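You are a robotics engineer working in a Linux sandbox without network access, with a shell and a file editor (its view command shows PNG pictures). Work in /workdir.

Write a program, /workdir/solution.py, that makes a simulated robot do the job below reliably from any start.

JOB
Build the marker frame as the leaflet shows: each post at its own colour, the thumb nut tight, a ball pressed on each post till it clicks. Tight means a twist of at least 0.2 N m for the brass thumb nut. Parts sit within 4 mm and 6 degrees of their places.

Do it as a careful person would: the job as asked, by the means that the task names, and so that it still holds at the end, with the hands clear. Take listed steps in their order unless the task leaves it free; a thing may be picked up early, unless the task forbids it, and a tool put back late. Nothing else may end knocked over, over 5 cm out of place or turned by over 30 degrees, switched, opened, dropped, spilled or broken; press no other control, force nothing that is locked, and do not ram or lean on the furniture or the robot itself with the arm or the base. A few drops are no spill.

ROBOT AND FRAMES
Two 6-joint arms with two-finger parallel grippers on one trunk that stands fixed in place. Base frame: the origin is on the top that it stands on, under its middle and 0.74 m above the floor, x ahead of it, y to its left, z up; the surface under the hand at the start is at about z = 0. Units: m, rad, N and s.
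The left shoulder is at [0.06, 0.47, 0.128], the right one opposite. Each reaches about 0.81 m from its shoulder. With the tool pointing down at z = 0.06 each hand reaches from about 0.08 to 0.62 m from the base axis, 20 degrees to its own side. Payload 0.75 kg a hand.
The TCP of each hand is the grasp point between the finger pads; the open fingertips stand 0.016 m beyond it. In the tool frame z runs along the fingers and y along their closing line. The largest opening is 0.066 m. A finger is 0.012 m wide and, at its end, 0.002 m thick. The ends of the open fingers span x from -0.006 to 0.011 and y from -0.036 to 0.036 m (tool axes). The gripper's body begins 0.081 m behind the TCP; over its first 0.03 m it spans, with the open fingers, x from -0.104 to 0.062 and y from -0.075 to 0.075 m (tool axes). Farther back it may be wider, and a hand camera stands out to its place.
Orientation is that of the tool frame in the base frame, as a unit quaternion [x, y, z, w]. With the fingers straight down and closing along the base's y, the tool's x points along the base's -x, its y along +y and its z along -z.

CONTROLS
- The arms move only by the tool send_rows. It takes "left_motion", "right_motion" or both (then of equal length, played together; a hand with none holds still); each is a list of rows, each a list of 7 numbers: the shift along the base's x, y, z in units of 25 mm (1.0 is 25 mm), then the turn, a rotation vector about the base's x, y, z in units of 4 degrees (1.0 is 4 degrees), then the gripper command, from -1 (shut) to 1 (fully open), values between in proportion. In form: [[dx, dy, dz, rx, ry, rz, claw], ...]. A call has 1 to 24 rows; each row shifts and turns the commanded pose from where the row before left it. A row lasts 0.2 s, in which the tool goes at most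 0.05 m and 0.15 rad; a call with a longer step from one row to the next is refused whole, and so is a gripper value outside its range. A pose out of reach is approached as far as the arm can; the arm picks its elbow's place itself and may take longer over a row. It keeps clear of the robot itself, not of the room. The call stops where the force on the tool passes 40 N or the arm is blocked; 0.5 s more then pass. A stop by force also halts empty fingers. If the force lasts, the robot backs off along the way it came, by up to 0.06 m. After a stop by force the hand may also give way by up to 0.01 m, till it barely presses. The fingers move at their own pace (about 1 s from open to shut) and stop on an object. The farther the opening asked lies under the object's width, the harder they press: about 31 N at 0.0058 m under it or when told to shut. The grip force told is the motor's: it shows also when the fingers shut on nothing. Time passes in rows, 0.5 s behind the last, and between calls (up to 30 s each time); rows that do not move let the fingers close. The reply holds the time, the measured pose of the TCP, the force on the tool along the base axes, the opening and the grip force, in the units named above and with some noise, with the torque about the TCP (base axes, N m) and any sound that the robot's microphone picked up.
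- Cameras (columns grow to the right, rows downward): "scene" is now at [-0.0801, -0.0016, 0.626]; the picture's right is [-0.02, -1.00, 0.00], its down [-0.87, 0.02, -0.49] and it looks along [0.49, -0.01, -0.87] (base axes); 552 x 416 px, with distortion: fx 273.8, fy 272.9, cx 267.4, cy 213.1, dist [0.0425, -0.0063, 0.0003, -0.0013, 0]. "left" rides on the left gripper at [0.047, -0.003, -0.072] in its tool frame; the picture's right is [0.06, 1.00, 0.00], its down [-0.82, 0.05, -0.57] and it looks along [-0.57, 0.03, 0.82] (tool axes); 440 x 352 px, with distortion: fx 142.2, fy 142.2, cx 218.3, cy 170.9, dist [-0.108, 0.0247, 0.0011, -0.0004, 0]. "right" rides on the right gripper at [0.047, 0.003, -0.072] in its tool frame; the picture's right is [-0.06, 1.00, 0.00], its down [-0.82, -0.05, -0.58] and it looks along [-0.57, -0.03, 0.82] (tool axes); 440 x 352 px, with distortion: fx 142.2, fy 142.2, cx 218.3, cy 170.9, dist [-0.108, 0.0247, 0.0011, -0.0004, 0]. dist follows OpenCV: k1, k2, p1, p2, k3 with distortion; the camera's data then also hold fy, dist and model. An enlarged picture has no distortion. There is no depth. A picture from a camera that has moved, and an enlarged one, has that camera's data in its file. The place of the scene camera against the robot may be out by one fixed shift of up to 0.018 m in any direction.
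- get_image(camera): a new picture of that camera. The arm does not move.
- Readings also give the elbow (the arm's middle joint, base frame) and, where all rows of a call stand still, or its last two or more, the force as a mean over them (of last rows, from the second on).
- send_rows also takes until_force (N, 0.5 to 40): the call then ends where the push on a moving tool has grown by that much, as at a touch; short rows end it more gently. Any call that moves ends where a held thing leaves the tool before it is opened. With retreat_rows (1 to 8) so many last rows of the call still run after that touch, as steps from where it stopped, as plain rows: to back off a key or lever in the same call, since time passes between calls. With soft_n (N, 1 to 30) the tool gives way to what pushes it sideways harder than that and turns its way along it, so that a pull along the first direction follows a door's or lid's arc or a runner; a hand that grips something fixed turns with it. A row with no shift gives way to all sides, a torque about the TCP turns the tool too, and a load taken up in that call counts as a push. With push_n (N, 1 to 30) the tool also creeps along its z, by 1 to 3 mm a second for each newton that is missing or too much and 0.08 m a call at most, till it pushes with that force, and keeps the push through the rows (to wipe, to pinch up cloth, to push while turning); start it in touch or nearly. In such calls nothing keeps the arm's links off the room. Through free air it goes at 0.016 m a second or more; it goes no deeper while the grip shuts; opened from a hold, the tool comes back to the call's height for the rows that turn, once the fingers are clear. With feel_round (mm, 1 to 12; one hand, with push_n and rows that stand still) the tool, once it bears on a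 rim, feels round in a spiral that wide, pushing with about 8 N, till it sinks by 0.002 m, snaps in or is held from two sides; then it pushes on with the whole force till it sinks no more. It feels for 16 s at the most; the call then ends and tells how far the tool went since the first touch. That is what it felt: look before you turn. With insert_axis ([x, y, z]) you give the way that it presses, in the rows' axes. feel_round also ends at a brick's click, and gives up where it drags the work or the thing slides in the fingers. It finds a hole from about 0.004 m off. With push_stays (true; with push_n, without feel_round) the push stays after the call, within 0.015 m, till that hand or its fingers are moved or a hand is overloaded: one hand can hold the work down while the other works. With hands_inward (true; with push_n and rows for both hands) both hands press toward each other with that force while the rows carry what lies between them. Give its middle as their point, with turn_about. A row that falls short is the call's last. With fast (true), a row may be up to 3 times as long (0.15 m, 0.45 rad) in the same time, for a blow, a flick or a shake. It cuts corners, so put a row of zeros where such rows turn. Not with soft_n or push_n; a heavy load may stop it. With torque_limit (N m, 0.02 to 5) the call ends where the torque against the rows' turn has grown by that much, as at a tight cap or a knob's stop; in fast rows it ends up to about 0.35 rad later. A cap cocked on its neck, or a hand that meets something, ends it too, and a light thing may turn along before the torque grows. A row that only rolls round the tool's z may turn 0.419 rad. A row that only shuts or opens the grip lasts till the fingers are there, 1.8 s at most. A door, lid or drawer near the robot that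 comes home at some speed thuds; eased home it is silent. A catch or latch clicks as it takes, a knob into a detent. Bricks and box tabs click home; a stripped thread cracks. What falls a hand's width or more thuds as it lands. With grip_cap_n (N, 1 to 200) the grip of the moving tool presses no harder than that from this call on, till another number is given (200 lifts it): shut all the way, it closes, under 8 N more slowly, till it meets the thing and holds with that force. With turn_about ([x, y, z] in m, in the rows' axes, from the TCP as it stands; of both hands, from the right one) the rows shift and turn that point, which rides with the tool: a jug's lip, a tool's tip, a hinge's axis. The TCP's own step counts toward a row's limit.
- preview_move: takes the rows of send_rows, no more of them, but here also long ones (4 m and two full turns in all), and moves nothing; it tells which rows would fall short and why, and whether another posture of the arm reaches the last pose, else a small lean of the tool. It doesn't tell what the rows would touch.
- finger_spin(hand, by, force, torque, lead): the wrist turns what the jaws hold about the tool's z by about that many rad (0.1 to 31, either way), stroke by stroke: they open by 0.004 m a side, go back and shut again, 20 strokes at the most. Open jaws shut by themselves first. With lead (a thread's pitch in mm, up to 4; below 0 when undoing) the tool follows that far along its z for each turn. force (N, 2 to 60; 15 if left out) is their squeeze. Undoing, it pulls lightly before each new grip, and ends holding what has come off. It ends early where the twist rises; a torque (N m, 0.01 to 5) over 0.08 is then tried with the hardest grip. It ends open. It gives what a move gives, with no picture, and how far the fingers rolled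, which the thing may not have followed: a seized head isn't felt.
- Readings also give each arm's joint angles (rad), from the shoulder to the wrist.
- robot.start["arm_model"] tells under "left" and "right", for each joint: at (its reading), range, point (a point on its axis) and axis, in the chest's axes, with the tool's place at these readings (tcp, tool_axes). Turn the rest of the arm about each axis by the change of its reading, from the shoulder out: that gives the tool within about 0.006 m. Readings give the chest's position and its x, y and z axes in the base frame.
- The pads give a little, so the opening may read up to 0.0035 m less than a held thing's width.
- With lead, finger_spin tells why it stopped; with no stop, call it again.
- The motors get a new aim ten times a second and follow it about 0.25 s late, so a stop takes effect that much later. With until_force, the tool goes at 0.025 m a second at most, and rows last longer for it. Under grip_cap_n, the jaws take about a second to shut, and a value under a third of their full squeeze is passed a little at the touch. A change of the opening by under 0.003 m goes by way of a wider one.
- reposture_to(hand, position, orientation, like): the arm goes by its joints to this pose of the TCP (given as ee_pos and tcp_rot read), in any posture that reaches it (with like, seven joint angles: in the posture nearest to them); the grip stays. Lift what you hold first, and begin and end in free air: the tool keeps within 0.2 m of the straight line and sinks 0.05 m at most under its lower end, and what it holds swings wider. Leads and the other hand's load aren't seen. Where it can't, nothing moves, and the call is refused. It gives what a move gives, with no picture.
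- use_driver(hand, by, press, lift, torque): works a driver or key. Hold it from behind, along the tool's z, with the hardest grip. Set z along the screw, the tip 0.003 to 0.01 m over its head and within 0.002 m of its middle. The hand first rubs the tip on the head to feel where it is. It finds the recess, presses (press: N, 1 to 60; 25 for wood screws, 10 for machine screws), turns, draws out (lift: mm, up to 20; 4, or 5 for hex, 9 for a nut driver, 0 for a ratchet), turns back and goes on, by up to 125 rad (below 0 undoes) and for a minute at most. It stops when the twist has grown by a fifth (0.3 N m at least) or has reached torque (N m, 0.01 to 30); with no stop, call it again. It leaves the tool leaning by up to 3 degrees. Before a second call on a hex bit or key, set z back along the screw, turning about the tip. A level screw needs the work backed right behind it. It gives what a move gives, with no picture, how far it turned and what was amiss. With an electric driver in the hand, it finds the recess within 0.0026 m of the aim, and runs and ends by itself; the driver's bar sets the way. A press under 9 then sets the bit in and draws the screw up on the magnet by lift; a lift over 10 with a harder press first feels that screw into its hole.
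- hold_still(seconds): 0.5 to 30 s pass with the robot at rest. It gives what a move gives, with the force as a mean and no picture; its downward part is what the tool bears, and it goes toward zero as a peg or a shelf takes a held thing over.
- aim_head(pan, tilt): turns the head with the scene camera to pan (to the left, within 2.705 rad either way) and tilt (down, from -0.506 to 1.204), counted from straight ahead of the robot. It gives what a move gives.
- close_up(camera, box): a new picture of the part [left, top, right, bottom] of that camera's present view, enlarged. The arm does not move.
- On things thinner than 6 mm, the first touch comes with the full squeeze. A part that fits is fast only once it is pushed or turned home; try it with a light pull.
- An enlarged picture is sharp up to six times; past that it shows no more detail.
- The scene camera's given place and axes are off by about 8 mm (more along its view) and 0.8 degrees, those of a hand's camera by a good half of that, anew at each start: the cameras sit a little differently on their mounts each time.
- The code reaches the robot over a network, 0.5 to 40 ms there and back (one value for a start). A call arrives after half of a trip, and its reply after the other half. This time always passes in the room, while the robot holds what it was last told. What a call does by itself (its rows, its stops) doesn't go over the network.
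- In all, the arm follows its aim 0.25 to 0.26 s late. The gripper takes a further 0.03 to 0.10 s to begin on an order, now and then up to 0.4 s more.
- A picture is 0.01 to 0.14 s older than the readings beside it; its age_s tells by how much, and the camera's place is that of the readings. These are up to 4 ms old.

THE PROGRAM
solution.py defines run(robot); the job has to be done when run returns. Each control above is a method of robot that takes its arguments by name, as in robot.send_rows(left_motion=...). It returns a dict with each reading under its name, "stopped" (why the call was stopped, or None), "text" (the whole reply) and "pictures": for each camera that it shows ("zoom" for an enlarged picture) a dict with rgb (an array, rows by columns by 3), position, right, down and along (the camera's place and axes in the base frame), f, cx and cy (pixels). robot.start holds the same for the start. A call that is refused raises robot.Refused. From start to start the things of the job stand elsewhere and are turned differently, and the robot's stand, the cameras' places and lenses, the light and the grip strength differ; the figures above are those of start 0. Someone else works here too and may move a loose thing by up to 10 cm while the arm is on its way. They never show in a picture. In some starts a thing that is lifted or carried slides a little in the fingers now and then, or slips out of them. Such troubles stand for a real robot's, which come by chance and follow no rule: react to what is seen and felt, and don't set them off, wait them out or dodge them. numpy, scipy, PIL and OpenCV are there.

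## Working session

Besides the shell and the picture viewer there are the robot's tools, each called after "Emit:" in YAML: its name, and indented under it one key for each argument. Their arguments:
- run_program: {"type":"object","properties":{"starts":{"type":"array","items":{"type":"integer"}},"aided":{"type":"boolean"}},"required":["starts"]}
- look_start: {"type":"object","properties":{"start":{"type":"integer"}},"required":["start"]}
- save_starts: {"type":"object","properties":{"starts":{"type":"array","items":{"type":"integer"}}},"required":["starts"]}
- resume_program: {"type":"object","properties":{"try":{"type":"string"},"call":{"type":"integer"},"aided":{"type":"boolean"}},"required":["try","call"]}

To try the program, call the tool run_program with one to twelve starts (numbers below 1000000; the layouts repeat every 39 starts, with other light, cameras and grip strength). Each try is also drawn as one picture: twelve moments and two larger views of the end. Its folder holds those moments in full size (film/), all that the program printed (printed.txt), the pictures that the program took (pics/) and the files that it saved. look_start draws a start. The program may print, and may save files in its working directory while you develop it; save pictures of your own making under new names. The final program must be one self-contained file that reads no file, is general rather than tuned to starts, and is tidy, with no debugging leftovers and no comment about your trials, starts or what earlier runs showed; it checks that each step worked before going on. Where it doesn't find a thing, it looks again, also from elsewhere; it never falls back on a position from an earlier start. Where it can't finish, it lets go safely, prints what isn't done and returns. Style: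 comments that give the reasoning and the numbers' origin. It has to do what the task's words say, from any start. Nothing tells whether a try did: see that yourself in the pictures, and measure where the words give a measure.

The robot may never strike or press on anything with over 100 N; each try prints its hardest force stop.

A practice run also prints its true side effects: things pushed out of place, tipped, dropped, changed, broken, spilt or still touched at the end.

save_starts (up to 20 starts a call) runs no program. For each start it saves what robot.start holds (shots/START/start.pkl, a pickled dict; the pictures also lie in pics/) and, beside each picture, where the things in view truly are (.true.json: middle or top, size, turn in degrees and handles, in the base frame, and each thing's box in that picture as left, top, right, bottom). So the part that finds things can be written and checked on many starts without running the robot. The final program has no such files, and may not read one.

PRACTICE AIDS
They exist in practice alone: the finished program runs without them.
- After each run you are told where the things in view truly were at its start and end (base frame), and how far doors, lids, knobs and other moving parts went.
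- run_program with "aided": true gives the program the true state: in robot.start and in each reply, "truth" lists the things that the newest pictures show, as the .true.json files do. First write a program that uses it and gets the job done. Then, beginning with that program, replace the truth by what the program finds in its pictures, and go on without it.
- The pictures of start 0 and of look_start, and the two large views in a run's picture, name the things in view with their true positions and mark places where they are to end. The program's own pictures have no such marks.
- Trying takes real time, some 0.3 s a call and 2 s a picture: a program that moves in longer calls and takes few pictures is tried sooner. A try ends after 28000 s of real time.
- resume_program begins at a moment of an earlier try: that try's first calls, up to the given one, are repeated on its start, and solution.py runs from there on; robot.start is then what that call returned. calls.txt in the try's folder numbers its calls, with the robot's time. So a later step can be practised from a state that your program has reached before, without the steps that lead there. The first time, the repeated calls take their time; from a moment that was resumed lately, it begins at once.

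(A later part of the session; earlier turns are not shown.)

```bash
cd /workdir; ls; ls src dev; wc -l src/*; cat src/h_job.py
```

```text
dev
pics
runs
shots
solution.py
src
src_014
src_024
src_028
src_032
src_033
start0
view
dev:
_snap.py
b1.py
ba0.py
c1.py
c2.py
e.py
e40.py
e41.py
e42.py
e43.py
e44.py
ed.py
emb.py
f1.py
f2.py
faults.py
geo.py
h1.py
hook.py
k1.py
k10.py
k2.py
k3.py
k4.py
k5.py
k6.py
k7.py
k9.py
kin.py
l2.py
lay.py
lib.py
m1.py
mk.sh
mont.py
p3.py
p4.py
p5.py
p6.py
p7.py
pl1.pkl
pl1.py
pl2.pkl
pl2.py
plot.py
probe.npy
probe1.npy
q1.py
q2.py
q3.py
q4.py
q4_new.txt
q4_old.txt
q5.py
q6.py
q7.py
q8.py
q9.py
s1.py
s2.py
s3.py
s4.py
s5.py
sol_024.py
st.py
sz.py
t1.py
t2.py
t3.py
t4.py
t5.py
t6.py
t7.py
t8.py
t_common.py
tail_cal.py
tail_probe.py
tail_run.py
v1.py

src:
a_geometry.py
b_models.py
c_vision.py
d_arm.py
e_planning.py
f_calibration.py
g_survey.py
h_job.py
z_main.py
  292 src/a_geometry.py
  105 src/b_models.py
  266 src/c_vision.py
  180 src/d_arm.py
  342 src/e_planning.py
   61 src/f_calibration.py
  300 src/g_survey.py
  467 src/h_job.py
    6 src/z_main.py
 2019 total
# -------------------------------------------------------------------- the job

HOVER = 20 * MM  # the height from which a hand takes its first close look
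STROKE = 2.7  # the wrist rolls between this angle either way, 0.4 rad short of its limits
# Twists in N m: that the nut is down (it runs at 0.03), the most that it is given, and the one
# that it has to bear afterwards. The pads skid at about 0.01 for each newton of grip.
SNUG, FIRM, TIGHT = 0.12, 0.35, 0.22
# Where each attempt at a seat aims, in mm across and along the jaws' closing line. A part enters
# from about 1.5 mm off, and the camera judges "across" worst, since it looks partly that way.
AIMS = [(0, 0), (0, 0), (2, 0), (-2, 0), (0, 1.5), (0, -1.5), (3.5, 0), (-3.5, 0)]
TRIES = 8  # for each step
TRUSTING, WARY = 0.05, 0.12  # cautions for check_hold, by how likely the part is to have shifted


class Job:
    def __init__(self, robot):
        self.arms = [Arm(robot, side) for side in ("left", "right")]
        self.head, self.pan = Head(robot), robot.start["head pan, tilt"][0]
        self.table = Table(robot_body([arm.shoulder for arm in self.arms]))
        self.steps = leaflet()
        self.bar, self.nut = (step for step in self.steps if step.kind in ("bar", "nut"))
        self.troubles = Setback, robot.Refused
        self.calibrated = self.tight = False
        self.shots = {arm: [finger_shot(arm)] for arm in self.arms}
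        self.failed = []  # tool poses of grasps that went wrong

    # Getting one's bearings.

    def park(self):
        relief = self.table.relief()
        for arm in self.arms:
            if not arm.held and arm.jaws < arm.width - 2 * MM:  # shut on what it did not mean to take
                self.release(arm)
            park(arm, relief)

    def face_plate(self, pans):
        """Turns the head till it sees the plate, and returns the plate's pose in its camera."""
        for pan in pans:
            self.head.aim(pan)
            view = self.head.look()
            site = Survey(view).by_marks(self.table.site(), [], 30, doubts(4, 12, 2, 2))
            if site:
                self.head.gains = self.head.gains * white_balance(view, site)
                return inv(view.frame) @ site.frame
        raise Setback("the plate is not to be seen")

    def calibrate(self):
        """Brings both arms and all three cameras into one frame, with the plate as the gauge."""
        seen = self.face_plate([self.pan, self.pan + 0.6, self.pan - 0.6])
        table, camera = self.table, self.head.camera
        table.plate = guess = flat(camera.frame @ seen)
        camera.frame = table.plate @ inv(seen)
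        table.loose = []
        table.update(self.head.look())
        relief, sightings, mounts = table.relief(), [], {}
        for arm in self.arms:
            arm.offsets, arm.mount = np.zeros(6), arm.told_mount
            mounts[arm] = arm.mount
            for tool in viewpoints(arm, table.plate[:3, 3] + 30 * MM * EZ):
                travel(arm, tool, relief)
                if sighting := self.sight_plate(arm):
                    sightings.append(sighting)
                    table.plate, _ = calibrate(sightings, mounts, guess)
                self.shots[arm].append(finger_shot(arm))
            park(arm, relief)
            mounts[arm] = find_mount(arm, self.shots[arm] + [finger_shot(arm)])
        table.plate, misses = calibrate(sightings, mounts, guess) if sightings else (guess, [])
        agreed = [sighting[0] for sighting, miss in zip(sightings, misses) if miss < 3 * MM]
        camera.frame, table.loose = table.plate @ inv(seen), []
        unmoved = Fit([self.head.look()], table.site(), doubts(0.3, 0.3, 0.1, 0.1)).support > 0.5
        if not unmoved or min(map(agreed.count, self.arms)) < 3:
            raise Setback("the cameras disagree on where the plate is")
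        self.calibrated = True

    def sight_plate(self, arm):
        """A sighting for calibrate(); the arm may yet be off by several degrees."""
        site = self.table.site()
        views = arm.look(site.bounds(20))
        guesses = [site.at(nudged(site.frame, doubts(0, depth, 0, spin)))
                   for depth in (0, -20, 20) for spin in (0, -4, 4)]
        fit = locate(views, guesses, 56, 4, doubts(4, 12, 3, 3))
        fit = Fit(views, fit.thing, doubts(4, 8, 3, 3))
        if fit.support < 0.55:
            return None
        arm.gains = arm.gains * white_balance(views[0], fit.thing) ** 0.5
        return arm, arm.joints, inv(views[0].frame) @ fit.thing.frame

    def survey(self):
        """Looks the table over. A part that has left its seat has to be put there again."""
        table, view = self.table, self.head.look()
        table.update(view)
        for step in list(table.built):
            spare = (sum(thing.kind == step.kind for thing in table.loose)
                     - sum(other.kind == step.kind for other in self.remaining()))
            if spare > 0:
                fit = Fit([view], table.seated(step), doubts(1, 1, 1, 1), [table.site(but=step)])
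                if fit.support < 0.2 and -np.inf < fit.merit < -10 and step is not self.nut:
                    table.take_back(step)

    def search(self, kind):
        """Looks from above with the hands' cameras, for what the head cannot see."""
        table, relief = self.table, self.table.relief()
        for arm in self.arms:
            arm.jaws = WIDE
            for turn, reach in itertools.product((0.2, -0.3, -0.8, -1.3), (0.2, 0.36, 0.52)):
                spot = arm.shoulder * [1, 1, 0] + reach * heading(turn * np.sign(arm.shoulder[1]))
                cost, tool = overhead(arm, spot, 0.22, relief)
                if cost < np.inf:
                    travel(arm, tool, relief)
                    table.discover(Survey(*arm.look(spot + CUBE * [0.15, 0.15, 0])))
                    if any(thing.kind == kind for thing in table.loose):
                        return park(arm, relief)
            park(arm, relief)
        raise Setback(f"no {kind} is to be found")

    # Handling a part.

    def plan(self, step):
        table = self.table
        if not any(thing.kind == step.kind for thing in table.loose):
            self.search(step.kind)
        planners = {thing: Planner(self.arms, table.relief(but=thing), self.failed)
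                    for thing in table.loose if thing.kind == step.kind}
        best = NO_MOVE
        for stops in range(4):
            if best.cost > (REGRASP + 4) * stops:
                for thing, planner in planners.items():
                    best = cheapest([best, planner.route(thing, table.seated(step).frame, stops, best.cost)])
        if not best.arm:
            raise Setback(f"no {step.kind} lies so that a hand can bring it to its place")
        return best

    def take(self, move):
        """Goes down on a part in two steps, looking before each, and lifts it."""
        arm, thing, table = move.arm, move.thing, self.table
        width, others = GRIPS[thing.kind].width * MM, table.things(but=thing)

        def grasp(seen, height=0.0):
            return shifted(thing.toward(seen.frame).frame @ inv(move.held.frame), EZ * height)

        arm.jaws = width + JAW_ROOM
        depth = thing.top - apply(grasp(thing), hand_cloud(arm.jaws))[:, 2].min()
        self.failed.append(grasp(thing))  # till it has proved good
        travel(arm, grasp(thing, depth + HOVER), table.relief())

        table.loose.remove(thing)
        racked = thing.kind in POST_LENGTHS and tilt(thing.frame) < 45 * DEG
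        guesses = [thing]
        if not racked and thing.kind != "bar":
            guesses += [other.resting(thing.footing) for other in rests(thing.kind)]
        far = arm.look(thing.bounds(18))
        fit = locate(far, guesses, 14, 2, doubts(2, 3, 3, 3), others, favour=UPRIGHT)
        if fit.support < 0.55:
            raise Setback(f"the {thing.kind} is not where it was seen")
        table.loose.append(fit.thing)
        if norm(swing(thing.axis, fit.thing.axis)) > 12 * DEG:
            self.failed.pop()
            raise Setback(f"the {thing.kind} lies otherwise than it seemed from afar")

        arm.home_in(grasp(fit.thing, max(depth - 30 * MM, 8 * MM)), 1.5)
        near = arm.look(fit.thing.bounds(12))
        seen = locate(near + far, [fit.thing], 6, 1, doubts(2, 2, 2, 2), others, axes=[EZ]).thing
        if Fit(near, seen, doubts(0.5, 0.5, 0.5, 0.5), others).support < 0.45:
            raise Setback(f"the {thing.kind} has moved")
        arm.home_in(grasp(seen), 1)
        held = seen.at(inv(arm.tool) @ seen.frame)
        arm.grip(0)
        table.loose.pop()
        if abs(arm.width + 1.5 * MM - width) > 3.5 * MM:  # the pads give by up to 3.5 mm
            raise Setback(f"the fingers shut to {arm.width / MM:.0f} mm, which is no {thing.kind}")
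        arm.held = centred(held)
        arm.lift(28 * MM)
        self.check_hold(arm, arm.look(arm.load.bounds(10)), TRUSTING)
        self.failed.pop()

    def check_hold(self, arm, views, caution):
        """Sees whether the part has slid between the pads, or swung about them.

        Edges behind it can pass for its own, so a change counts only if it
        fits better by the share `caution`.
        """
        tool, load, others = arm.tool, arm.load, [self.table.site()]
        pivot = load.place if load.kind == "ball" else apply(tool, PAD)
        guesses = [load.at(turned(load.frame, tool[:3, 1] * angle * DEG, pivot))
                   for angle in sorted(range(-40, 41, 5), key=abs)]
        same = Fit(views, load, doubts(0.1, 0.1, 0.2, 0.2), others)
        fit = locate(views, guesses, 12, 1, doubts(1, 1, 3, 2), others, axes=[EZ], favour=caution)
        if fit.support > 0.45 and fit.merit > same.merit + caution * same.count:
            arm.held = load.at(inv(tool) @ fit.thing.frame)
        elif same.support < 0.35:
            raise Unclear(f"the {load.kind} is not to be made out in the fingers")

    def release(self, arm, least=0.0):
        arm.held = None
        arm.grip(max(arm.width, least) + JAW_ROOM)
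        arm.lift(25 * MM)

    def set_down(self, arm, rest):
        """Leaves the held part on the table, turned as `rest` has it."""
        def tool():
            return arm.load.toward(rest).frame @ inv(arm.held.frame)
        travel(arm, shifted(rest, EZ * HOVER) @ inv(arm.held.frame), self.table.relief())
        with contextlib.suppress(Unclear):
            self.check_hold(arm, arm.look(arm.load.bounds(10)), WARY)
        sunk = min(apply(tool(), hand_cloud(arm.width))[:, 2].min() - MM, 0)
        arm.home_in(shifted(tool(), EZ * (0.5 * MM - sunk)), 1.2, pace=4)
        self.table.loose.append(settled(arm.load))
        self.release(arm)

    def put_aside(self, arm):
        """Sets down a part that is held badly, to take it up anew."""
        relief = self.table.relief()
        spots = Planner([arm], relief, []).spots
        angles = (*steady_tilts(arm.held.kind), np.pi / DEG - tilt(arm.held.frame) / DEG)
        for angle in angles:
            move = cheapest((setting_down(Move(0, arm, None, arm.held), angle, spot, relief)
                             for spot in spots), NO_MOVE)
            if move.cost < np.inf:
                return self.set_down(arm, move.rest)
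        raise Setback(f"there is no room to set the {arm.held.kind} down")

    # Building.

    def sight_seat(self, arm, step, caution=None):
        """Measures the plate from where the hand is now; given a caution, the held part too."""
        table, site = self.table, self.table.site(but=step)
        mouth = table.seated(step, step.depth).place
        thing = arm.load if arm.held else table.seated(step)
        views = arm.look(site.bounds(), np.vstack([mouth + CUBE * 22 * MM, thing.bounds(8)]))
        if caution:
            self.check_hold(arm, views[1:], caution)
            thing = arm.load
        fit = locate(views, [site], 8, 2, doubts(2, 2, 1, 1), [thing])
        if fit.support < 0.4:
            raise Setback("the plate is not where it was seen")
        table.plate = fit.thing.frame
        if self.bar in table.built and step is not self.bar:
            self.measure_skew(views, [thing])
            table.plate = Fit(views, table.site(but=step), doubts(1, 1, 0.5, 0.5), [thing]).thing.frame
        return views

    def measure_skew(self, views, others):
        table = self.table
        fit = Fit(views, table.seated(self.bar), doubts(0.4, 0.4, 0.2, 2),
                  [table.site(but=self.bar), *others])
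        if fit.support > 0.4:
            table.skew = rotvec(inv(table.plate) @ fit.thing.frame)[2]

    def hover(self, arm, step, tool):
        """Brings the hand over a pose and above all that is built, since the plate may have moved."""
        height = max(step.depth, self.table.site().top - step.seat[2]) + HOVER
        travel(arm, raised(arm, tool, tool[2, 3] + height), self.table.relief())

    def seat(self, arm, step):
        """Puts the held part in its place and lets go of it."""
        table = self.table
        _, goal = placement(arm, arm.held, table.seated(step).frame, table.relief())
        self.hover(arm, step, goal @ inv(arm.held.frame))
        arm.heard = ""
        try:
            if not any(self.insert(arm, step, attempt) for attempt in range(len(AIMS))):
                raise Setback(f"the {step.kind} does not go in")
        except Setback:
            if arm.held and self.proud(arm, step) > step.depth - 2 * MM:
                raise
            # Lost over its seat, or partly in it and not to be torn out: see how it sits.
        if step.kind == "ball" and "snap" not in arm.heard:
            table.loose.append(table.seated(step))
            self.release(arm)
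            raise Setback("the ball has not clicked")
        table.built.append(step)
        self.release(arm)
        if step.kind != "ball":
            self.confirm(arm, step)

    def proud(self, arm, step):
        return (arm.load.place - self.table.seated(step).place)[2]

    def over_seat(self, arm, step, height):
        """The tool's pose with the held part at a height over its seat."""
        load = arm.load
        if step is self.nut:  # it is the wrist that has to be upright; the stud rights the nut
            load = load.toward(standing(load.place, -arm.tool[:3, 2]))
        return load.toward(self.table.seated(step, height).frame).frame @ inv(load.frame) @ arm.tool

    def insert(self, arm, step, attempt):
        """One attempt at lining the held part up and driving it home; if in vain, backs out."""
        if step is self.nut:
            arm.roll(-STROKE)
        # The hold is judged from up here, as close to the seat their edges run together.
        self.sight_seat(arm, step, TRUSTING if attempt else WARY)
        arm.home_in(self.over_seat(arm, step, step.depth + 6 * MM), 1.5)
        self.sight_seat(arm, step)
        closing = unit(arm.tool[:3, 1] * [1, 1, 0])
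        aside = np.dot(AIMS[attempt], [np.cross(closing, EZ), closing]) * MM
        arm.home_in(shifted(self.over_seat(arm, step, step.depth + 2 * MM), aside), 0.8)
        arm.glide(shifted(self.over_seat(arm, step, step.depth - 3 * MM), aside), pace=2)
        if self.start_thread(arm, step) if step is self.nut else self.press_home(arm, step):
            return True
        arm.glide(self.over_seat(arm, step, step.depth + 12 * MM), pace=5)
        self.hover(arm, step, self.over_seat(arm, step, 0))
        return False

    def press_home(self, arm, step):
        """Posts, bar and level slide in under 8 N, and a ball mostly clicks by then."""
        arm.press(8, rows=10)
        entered = False
        if step.kind == "ball":
            for force in (14, 20):
                if "snap" not in arm.heard and self.proud(arm, step) < 4 * MM:
                    arm.press(force)
        elif step.kind in POST_LENGTHS:
            # One that stops halfway is either stiff in its socket, or has swung aside on the rim.
            if 2 * MM < self.proud(arm, step) < step.depth - 3 * MM:
                _, entered = self.judge(step, self.sight_seat(arm, step)[1:], step.depth - 3 * MM)
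                if entered:
                    arm.press(12, rows=10)
        elif self.proud(arm, step) > 2 * MM:  # only these are held firmly enough to feel round
            arm.press(9, feel_round=3)
        entered |= self.proud(arm, step) < 2 * MM
        arm.press(1, rows=10)  # lets the arm's springs relax, or it would drop on opening
        return "snap" in arm.heard if step.kind == "ball" else entered

    def start_thread(self, arm, step):
        arm.glide(self.over_seat(arm, step, (THREAD - 2) * MM), pace=2)
        arm.roll(STROKE, torque_limit=SNUG)
        return self.proud(arm, step) < (THREAD + 2) * MM

    def confirm(self, arm, step):
        """Checks that a part is in its seat, or the nut on its thread; returns how proud it is."""
        table = self.table
        slack = (THREAD + 2) * MM if step is self.nut else min(step.depth / 2, 3 * MM)
        _, view = self.sight_seat(arm, step)
        thing, sits = self.judge(step, [view], slack)
        if not sits and step is not self.nut:  # one view may mislead, so one from elsewhere is added
            relief, plate = table.relief(), table.plate
            cost, tool = overhead(arm, table.seated(step).place, 0.13, relief)
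            if cost < np.inf:
                travel(arm, tool, relief)
                _, other = self.sight_seat(arm, step)
                view.frame = table.plate @ inv(plate) @ view.frame
                thing, sits = self.judge(step, [view, other], slack)
        if not sits:
            table.take_back(step)
            table.loose.append(thing)
            raise Setback(f"the {step.kind} does not sit right")
        return (thing.place - table.seated(step).place)[2]

    def judge(self, step, views, slack):
        """The part as the views show it, and whether it is less than `slack` proud
        and otherwise well within the job's 4 mm and 6 degrees."""
        table = self.table
        if step is self.bar:
            self.measure_skew(views, [])
        seated = table.seated(step)
        fit = locate(views, [seated], step.depth / MM, 1, doubts(1, 1.5, 1.5, 1),
                     [table.site(but=step)], axes=[EZ])
        off = fit.thing.place - seated.place
        askew = step is self.bar and abs(table.skew) > 2 * DEG  # 3.3 mm at its far socket
        return fit.thing, (fit.support > 0.4 and norm(off[:2]) < 3 * MM and off[2] < slack
                           and tilt(fit.thing.frame) < 6 * DEG and not askew)

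    def tighten(self):
        """Runs the nut down stroke by stroke with the wrist, then twists it home."""
        arm = min(self.arms, key=lambda arm: strain(arm, self.pinch(arm, 0, 0)))
        arm.jaws = GRIPS["nut"].width * MM + JAW_ROOM
        travel(arm, self.pinch(arm, 0, 35 * MM), self.table.relief())
        for _ in range(12):  # the thread is 6 turns long, and a stroke 0.86 of one
            if self.stroke(arm, -STROKE, STROKE, SNUG) and (
                    self.stroke(arm, 0, 0.79, FIRM) or self.stroke(arm, 0, 0.7, TIGHT, pace=0.04)):
                break
        else:
            raise Setback("the nut does not come tight")
        if self.confirm(arm, self.nut) > 2 * MM:
            raise Setback("the nut binds before it is down")
        self.tight = True

    def pinch(self, arm, roll, proud):
        """The tool's pose around the nut, with the last joint at an angle."""
        nut = self.table.seated(self.nut, proud).frame
        joints = arm.inverse(nut @ pointing_down(EZ * (10 * MM + PAD), 0))
        return arm.forward(np.r_[joints[:5], roll + arm.offsets[5]])

    def stroke(self, arm, start, end, torque, pace=0.4):
        """Turns the nut between two angles of the wrist; tells whether it bore that torque.

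        The wrist winds back above the nut, since a fingertip would drag the bar round.
        """
        arm.roll(start)
        proud = np.clip(self.confirm(arm, self.nut), 0, THREAD * MM)
        # A long stroke needs the nut on the wrist's axis, a hard one in the middle of the pads.
        arm.home_in(self.pinch(arm, start, proud) @ pose(-EX * PAD * (torque > SNUG)), 1)
        arm.grip(0)
        if arm.width < 20 * MM:
            raise Setback("the fingers miss the nut")
        arm.lift(-MM)  # the arm creeps on the way that it last went
        stopped = arm.roll(end, pace, torque_limit=torque)
        self.release(arm, GRIPS["nut"].width * MM)
        return "torque" in str(stopped)

    # The course of the job.

    def remaining(self):
        return [step for step in self.steps if step not in self.table.built]

    def undone(self):
        return [step.name for step in self.remaining()] + ["tightening the nut"] * (not self.tight)

    def advance(self, setbacks):
        """Does the next thing that there is to do, after so many setbacks at it."""
        table = self.table
        for thing in table.loose[:]:  # a nut on the thread cannot be picked up again
            if thing.kind == "nut" and norm(thing.place - table.seated(self.nut, 3 * MM).place) < 5 * MM:
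                table.loose.remove(thing)
                table.built.append(self.nut)
        if table.built[-1:] == [self.nut] and not self.tight and setbacks < TRIES / 2:
            return self.tighten()
        step = self.remaining()[0]
        arm = next((arm for arm in self.arms if arm.held), None)
        if arm and (setbacks % 2 == 0 or arm.held.kind != step.kind):
            return self.put_aside(arm)
        if not arm:
            if setbacks % 3 == 2:  # the head may be mistaken, so the hands look for themselves
                table.loose = [thing for thing in table.loose if thing.kind != step.kind]
            move = self.plan(step)
            self.take(move)
            if move.rest is not None:
                return self.set_down(move.arm, move.rest)
            arm = move.arm
        cost, _ = placement(arm, arm.held, table.seated(step).frame, table.relief())
        if cost + awkwardness(arm.held) == np.inf:
            return self.put_aside(arm)
        return self.seat(arm, step)

    def build(self):
        setbacks = collections.Counter()
        for _ in range(120):  # a smooth run takes about 20 rounds
            stage = self.calibrated, len(self.table.built), self.tight
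            try:
                self.park()
                if not self.calibrated:
                    self.calibrate()
                    continue
                self.survey()
                if not self.remaining():
                    return
                self.advance(setbacks[stage])
            except self.troubles as why:
                print(f"Setback: {why}")
                setbacks[stage] += 1
                if setbacks[stage] >= TRIES:
                    return

    def wind_up(self):
        """Sets down what a hand still holds, clears the hands and reports."""
        for _ in range(3):
            try:
                for arm in self.arms:
                    if arm.held:
                        self.put_aside(arm)
                self.park()
                break
            except self.troubles as why:
                print(f"Setback: {why}")
        print("Not done: " + "; ".join(self.undone()) if self.undone() else "The marker frame is built.")
```

```bash
cd /workdir; cat src/a_geometry.py src/b_models.py
```

```text
import collections
import contextlib
import copy
import functools
import itertools

import cv2
import numpy as np
from scipy.optimize import least_squares
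from scipy.spatial.transform import Rotation

MM = 0.001
DEG = np.pi / 180
EX, EY, EZ = np.eye(3)
CUBE = np.array(list(itertools.product((-1, 1), repeat=3)))


# ---------------------------------------------------------------- rigid poses

def rot(vector):
    return cv2.Rodrigues(np.asarray(vector, float))[0]


def rotvec(matrix):
    return Rotation.from_matrix(matrix[:3, :3]).as_rotvec()


def pose(place=(0, 0, 0), turn=None):
    out = np.eye(4)
    out[:3, 3] = place
    if turn is not None:
        out[:3, :3] = turn
    return out


def inv(frame):
    return pose(-frame[:3, 3] @ frame[:3, :3], frame[:3, :3].T)


def apply(frame, points):
    return np.asarray(points) @ frame[:3, :3].T + frame[:3, 3]


def norm(vectors):
    return np.sqrt(np.sum(np.square(vectors), axis=-1))


def unit(vectors):
    return vectors / np.maximum(norm(vectors), 1e-12)[..., None]


def shifted(frame, by):
    return pose(frame[:3, 3] + by, frame[:3, :3])


def nudged(frame, step):
    """The frame shifted by step[:3] and turned about its own origin by step[3:]."""
    return pose(frame[:3, 3] + step[:3], rot(step[3:]) @ frame[:3, :3])


def gap(frame, goal):
    """The step with which nudged() takes frame to goal."""
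    return np.r_[goal[:3, 3] - frame[:3, 3], rotvec(goal[:3, :3] @ frame[:3, :3].T)]


def turned(frame, vector, about):
    turn = rot(vector)
    return pose(about - turn @ about, turn) @ frame


def swing(start, end):
    """The rotation vector of the shortest turn from one direction to another."""
    axis = np.cross(start, end)
    if norm(axis) < 1e-9:
        return np.zeros(3) if start @ end > 0 else np.pi * unit(np.cross(start, [0.6, 0.8, 0]))
    return unit(axis) * np.arctan2(norm(axis), start @ end)


def standing(place, axis=EZ):
    return pose(place, rot(swing(EZ, axis)))


def tilt(frame):
    return np.arccos(np.clip(frame[2, 2], -1, 1))


def flat(frame):
    """The frame laid on the table."""
    return pose(frame[:3, 3] * [1, 1, 0], rot(swing(frame[:3, 2], EZ)) @ frame[:3, :3])


def heading(angle):
    return np.array([np.cos(angle), np.sin(angle), 0.0])


def pointing_down(place, yaw, lean=0.0):
    """A tool pose with the fingers down; a positive lean lowers the camera's side."""
    return pose(place, rot(EZ * yaw) @ np.diag([-1.0, 1.0, -1.0]) @ rot(-EY * lean))


# --------------------------------------------------------------------- solids
# Things are modelled as a few solids each. A solid has corners that span it, and
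# tells where rays hit it (what hides what, and how high it is) and its edges as
# seen from an eye: points, tangents and the direction that leads off it.

def circle(centre, radius, step, across=(EX, EY)):
    count = int(np.clip(2 * np.pi * radius / step, 8, 90))
    angle = np.arange(count)[:, None] * 2 * np.pi / count
    out = np.cos(angle) * across[0] + np.sin(angle) * across[1]
    along = np.cos(angle) * across[1] - np.sin(angle) * across[0]
    return np.hstack([centre + radius * out, along, out])


def line(start, end, out, step):
    count = int(np.clip(norm(end - start) / step, 1, 30))
    share = (np.arange(count)[:, None] + 0.5) / count
    rest = np.tile(np.r_[unit(end - start), out], (count, 1))
    return np.hstack([start + share * (end - start), rest])


class Cylinder:
    """Upright in its thing's frame, sizes in mm. `traced` names the edges to fit."""

    def __init__(self, colour, radius, low, high, at=(0, 0), traced="outline", bore=0.0):
        self.colour, self.traced = colour, traced
        self.radius, self.bore, self.half = radius * MM, bore * MM, (high - low) / 2 * MM
        self.centre = np.array([*at, (low + high) / 2]) * MM
        rim = circle(self.centre, self.radius, 0.39 * self.radius)[:, :3]
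        self.corners = np.vstack([rim + self.half * EZ, rim - self.half * EZ])

    def hit(self, eye, rays):
        eye = eye - self.centre
        a = np.maximum(rays[:, 0] ** 2 + rays[:, 1] ** 2, 1e-12)
        b = rays[:, :2] @ eye[:2]
        square = b * b - a * (eye[:2] @ eye[:2] - self.radius ** 2)
        root = np.sqrt(np.maximum(square, 0))
        caps = (np.array([[-self.half], [self.half]]) - eye[2]) / (rays[:, 2] + 1e-12)
        near = np.maximum((-b - root) / a, caps.min(0))
        far = np.minimum((-b + root) / a, caps.max(0))
        return np.where((square > 0) & (near <= far) & (far > 0), near, np.inf)

    def edges(self, eye, step):
        eye = eye - self.centre
        for sign in (1, -1):
            middle = self.centre + sign * self.half * EZ
            facing = sign * eye[2] > self.half
            if facing and self.bore:
                yield "hole", circle(middle, self.bore, step)
            rim = circle(middle, self.radius, step)
            # A rim is outline where just one of the cap and the wall faces the eye.
            wall = rim[:, 6:8] @ eye[:2] > self.radius
            shown = {"outline": wall != facing, "wall": wall, "cap": np.full(len(rim), facing)}
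            yield self.colour, rim[shown[self.traced]]
        away = norm(eye[:2])
        if self.traced != "cap" and away > self.radius * 1.05:
            for sign in (1, -1):
                out = heading(np.arctan2(eye[1], eye[0]) + sign * np.arccos(self.radius / away))
                middle, half = self.centre + out * self.radius, self.half * EZ
                yield self.colour, line(middle - half, middle + half, out, step * norm(eye) / away)


class Sphere:
    def __init__(self, colour, radius):
        self.colour, self.traced = colour, "outline"
        self.radius, self.centre = radius * MM, np.zeros(3)
        self.corners = self.radius * unit(np.array(list(itertools.product(range(-2, 3), repeat=3))))

    def hit(self, eye, rays):
        b = rays @ eye
        square = b * b - (eye @ eye - self.radius ** 2)
        return np.where((square > 0) & (b < 0), -b - np.sqrt(np.abs(square)), np.inf)

    def edges(self, eye, step):
        share = min((self.radius / norm(eye)) ** 2, 0.99)
        first = unit(np.cross(eye, [0.6, 0.8, 0.01]))
        across = first, np.cross(unit(eye), first)
        yield self.colour, circle(eye * share, self.radius * np.sqrt(1 - share), step, across)


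class Prism:
    """The convex solid between two polygons with matching corners, in mm."""

    def __init__(self, colour, base, cap, traced="outline"):
        self.colour, self.traced = colour, traced
        self.corners = np.array([*base, *cap], float) * MM
        self.centre = self.corners.mean(0)
        n = len(base)
        faces = [list(range(n, 2 * n)), list(range(n))]
        faces += [[i, (i + 1) % n, n + (i + 1) % n, n + i] for i in range(n)]
        middles = np.array([self.corners[face].mean(0) for face in faces])
        normals = np.array([np.linalg.svd(self.corners[face] - middle)[2][2]
                            for face, middle in zip(faces, middles)])
        self.normals = normals * np.sign(np.sum(normals * (middles - self.centre), 1))[:, None]
        self.offsets = np.sum(self.normals * middles, 1)
        self.seams = [(i, j, *sorted(set(faces[i]) & set(faces[j])))
                      for i, j in itertools.combinations(range(n + 2), 2)
                      if len(set(faces[i]) & set(faces[j])) == 2]

    def hit(self, eye, rays):
        slope = rays @ self.normals.T + 1e-12
        reach = (self.offsets - self.normals @ eye) / slope
        near = np.where(slope < 0, reach, -np.inf).max(1)
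        far = np.where(slope > 0, reach, np.inf).min(1)
        return np.where((near <= far) & (far > 0), near, np.inf)

    def edges(self, eye, step):
        facing = self.normals @ eye > self.offsets
        for i, j, a, b in self.seams:
            if (i == 0 and facing[0]) if self.traced == "cap" else facing[i] != facing[j]:
                seen, other = (i, j) if facing[i] else (j, i)
                out = unit(np.cross(self.corners[b] - self.corners[a], self.normals[seen]))
                out *= np.sign(out @ self.normals[other])
                yield self.colour, line(self.corners[a], self.corners[b], out, step)


def slab(colour, outline, low, high, traced="outline"):
    return Prism(colour, [(*p, low) for p in outline], [(*p, high) for p in outline], traced)


def box(colour, x, y, z, traced="outline"):
    return slab(colour, [(x[0], y[0]), (x[1], y[0]), (x[1], y[1]), (x[0], y[1])], *z, traced)


def carried(frame, edge):
    """An edge's points and its two directions, taken out of a frame."""
    return (edge.reshape(-1, 3, 3) @ frame[:3, :3].T).reshape(-1, 9) + np.r_[frame[:3, 3], [0] * 6]


class Placed:
    """A solid with a pose of its own in its thing's frame, as a part has on the plate."""

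    def __init__(self, solid, frame):
        self.solid, self.frame, self.back = solid, frame, inv(frame)
        self.colour, self.traced = solid.colour, solid.traced
        self.centre, self.corners = apply(frame, solid.centre), apply(frame, solid.corners)

    def hit(self, eye, rays):
        return self.solid.hit(apply(self.back, eye), rays @ self.frame[:3, :3])

    def edges(self, eye, step):
        for colour, edge in self.solid.edges(apply(self.back, eye), step):
            yield colour, carried(self.frame, edge)


class Thing:
    def __init__(self, kind, solids, frame):
        self.kind, self.solids, self.frame = kind, solids, frame

    @property
    def place(self):
        return self.frame[:3, 3]

    @property
    def axis(self):
        return self.frame[:3, 2]

    def at(self, frame):
        return Thing(self.kind, self.solids, frame)

    def toward(self, frame):
        """The part at another pose. All but the bar are round, and keep their spin."""
        if self.kind != "bar":
            frame = pose(frame[:3, 3], rot(swing(self.axis, frame[:3, 2])) @ self.frame[:3, :3])
        return self.at(frame)

    @property
    def corners(self):
        return apply(self.frame, np.vstack([solid.corners for solid in self.solids]))

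    @property
    def top(self):
        return self.corners[:, 2].max()

    @property
    def footing(self):
        """The spot under its main solid, at the height of its underside."""
        return np.r_[apply(self.frame, self.solids[0].centre)[:2], self.corners[:, 2].min()]

    def resting(self, spot):
        return self.at(shifted(self.frame, spot - self.footing))

    def bounds(self, margin=0):
        """The corners of its bounding box, grown by `margin` mm."""
        corners = np.vstack([solid.corners for solid in self.solids])
        corners = np.where(CUBE < 0, corners.min(0), corners.max(0))
        return apply(self.frame, corners + CUBE * margin * MM)

    def hit(self, eye, rays):
        eye, rays = apply(inv(self.frame), eye), rays @ self.frame[:3, :3]
        return np.min([solid.hit(eye, rays) for solid in self.solids], axis=0)


# ------------------------------------------------------------------ the parts
# Sizes in mm, measured by fitting these same models to close-ups. Each part's
# z is up in the finished frame. The plate's x points away from its arrow.

PLATE_TOP, SOCKET_DEPTH, HEAD_TOP, BAR_THICKNESS, STUD_TOP = 14, 18, 84, 12, 109
PLATE_SOCKETS = [("red", (-75, 48)), ("blue", (0, 48)), ("yellow", (75, -48)),
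                 ("blue", (-75, -48)), (None, (75, 48)), (None, (0, -48))]
BAR_SOCKETS = [("yellow", (-58.2, 0)), ("red", (95.8, 0))]
RING_AT = (62, 0)
THREAD = 6  # the nut slides down the stud's tip to this height over the bar; the pitch is 1 mm
POST_LENGTHS = {"yellow": 45, "blue": 65, "red": 85}  # up to the shoulder under the pin
PIN_LENGTH, BALL_RADIUS, STEM_END = 7, 12.5, 17.5

# "varied" is bright metal or a through hole: it may look lighter or darker than what is around.
SOLIDS = {
    "plate": [
        box("dark", (-95, 95), (-68, 68), (3.9, 13)),  # on feet; its edges are rounded
        *(Cylinder("light", 10.37, 13, PLATE_TOP + SOCKET_DEPTH, at, "cap")
          for _, at in PLATE_SOCKETS),
        *(Cylinder(paint, 17.5, 13, 14.35, at, "cap") for paint, at in PLATE_SOCKETS if paint),
        slab("light", [(-82.65, 0), (-39.8, -20.35), (-39.8, 20.35)], 13, 14.6, "cap"),
        Cylinder("light", 15.5, 13, 18.7, RING_AT, "cap"),
        box("light", (-10, 10), (-10, 10), (13, 78), None),
        box("light", (-21.75, 35.9), (-11.9, 11.9), (77, HEAD_TOP - 0.25), "cap"),
        box("light", (-5, 5), (-5, 5), (HEAD_TOP, HEAD_TOP + 10), None),
        Cylinder("light", 3, HEAD_TOP, STUD_TOP, traced=None)],
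    "bar": [
        box("dark", (-71, 108.4), (-11.9, 11.9), (0, BAR_THICKNESS)),
        box("varied", (-5.75, 5.75), (-5.75, 5.75), (6, BAR_THICKNESS + 0.05), "cap"),
        *(Cylinder(paint, 10.3, BAR_THICKNESS, BAR_THICKNESS + SOCKET_DEPTH, at)
          for paint, at in BAR_SOCKETS)],
    "level": [Cylinder("green", 11.9, 0.5, 17.5), Cylinder("light", 3, 17, 18.1, traced="cap")],
    "nut": [Cylinder("brass", 13, 4, 14, bore=3.4), Cylinder("varied", 7.9, 0, 4, traced="wall", bore=3.4)],
    "ball": [Sphere("grey", BALL_RADIUS), Cylinder("black", 7, -STEM_END, -10.4)],
    **{paint: [Cylinder(paint, 5, 0, length),
               Cylinder("varied", 2.5, length, length + PIN_LENGTH)]
       for paint, length in POST_LENGTHS.items()},
}


def part(kind, frame):
    return Thing(kind, SOLIDS[kind], frame)


def fingers(opening):
    """Both fingers in the tool's frame: a tapering tip on a thick shank."""
    solids, half = [], opening / 2 / MM
    for side in (1, -1):
        def section(x, y, z):
            return [(x[i], side * (half + y[j]), z) for i, j in ((0, 0), (1, 0), (1, 1), (0, 1))]
        waist = section((-13.35, 14.46), (3.17, 16.46), -16)
        solids += [Prism("dark", section((-1.72, 8.32), (-0.08, 1.5), 16), waist),
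                   Prism("dark", waist, section((-26, 26), (3.17, 22), -50), None)]
    return Thing("fingers", solids, pose())


def robot_body(shoulders):
    """The head's mast, which leans back, and the arms' bases."""
    square = np.array([(26, 26, 80), (-26, 26, 80), (-26, -26, 80), (26, -26, 80)])
    mast = [Cylinder("light", 52, 0, 30), box("dark", (-36, 36), (-36, 36), (30, 80)),
            Prism("dark", square, square + (-90, 0, 320))]
    base = [Cylinder("dark", 112, 0, 20), Cylinder("dark", 65, 20, 150)]
    return [Thing("mast", mast, pose()),
            *(Thing("base", base, pose(shoulder * [1, 1, 0])) for shoulder in shoulders)]


# The tilts, in degrees, at which a loose part can rest. A ball stays put at any
# tilt from where its stem touches the table.
RESTS = {"level": (0, 90, 180), "nut": (0, 90, 180), "ball": (0, 72, 100, 125, 150, 180),
         "bar": (0,), **{paint: (0, 90) for paint in POST_LENGTHS}}
RACK_TOP, RACK_HOLES, TRAY_TOP = 18, 14, 10

# A part's width across the jaws and the spots in its frame at which it may be
# pinched (mm), and the hand's lean that gives the camera the best sight of it.
Grip = collections.namedtuple("Grip", "width spots lean")
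GRIPS = {"level": Grip(24, [(0, 0, 14), (0, 0, 9)], 10),
         "ball": Grip(25, [(0, 0, 0)], 20),
         "nut": Grip(26, [(0, 0, 9), (0, 0, 6)], 0),
         "bar": Grip(24, [(x, 0, 8) for x in (19, 44, -6, 66, -28)], 5),  # it balances at 19
         **{paint: Grip(10, [(0, 0, 32)], 10) for paint in POST_LENGTHS}}

Step = collections.namedtuple("Step", "name kind seat depth")


def leaflet():
    """The steps in the leaflet's order: the part, its seat on the plate, and how deep it goes in."""
    def step(name, kind, at, height, depth):
        return Step(name, kind, np.array([*at, height]) * MM, depth * MM)

    def posts_and_balls(where, sockets, floor):
        names = [f"{paint} post at ({x:.0f}, {y:.0f}) mm on the {where}" for paint, (x, y) in sockets]
        for name, (paint, at) in zip(names, sockets):
            yield step(name, paint, at, floor, SOCKET_DEPTH)
        for name, (paint, at) in zip(names, sockets):
            yield step("ball on the " + name, "ball", at,
                       floor + POST_LENGTHS[paint] + STEM_END, PIN_LENGTH)

    bar_top = HEAD_TOP + BAR_THICKNESS
    return [step("bubble level", "level", RING_AT, PLATE_TOP, 4.7),
            *posts_and_balls("plate", PLATE_SOCKETS[:4], PLATE_TOP),
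            step("cross bar", "bar", (0, 0), HEAD_TOP, STUD_TOP - HEAD_TOP),
            step("thumb nut", "nut", (0, 0), bar_top, STUD_TOP - bar_top),
            *posts_and_balls("bar", BAR_SOCKETS[::-1], bar_top)]
```

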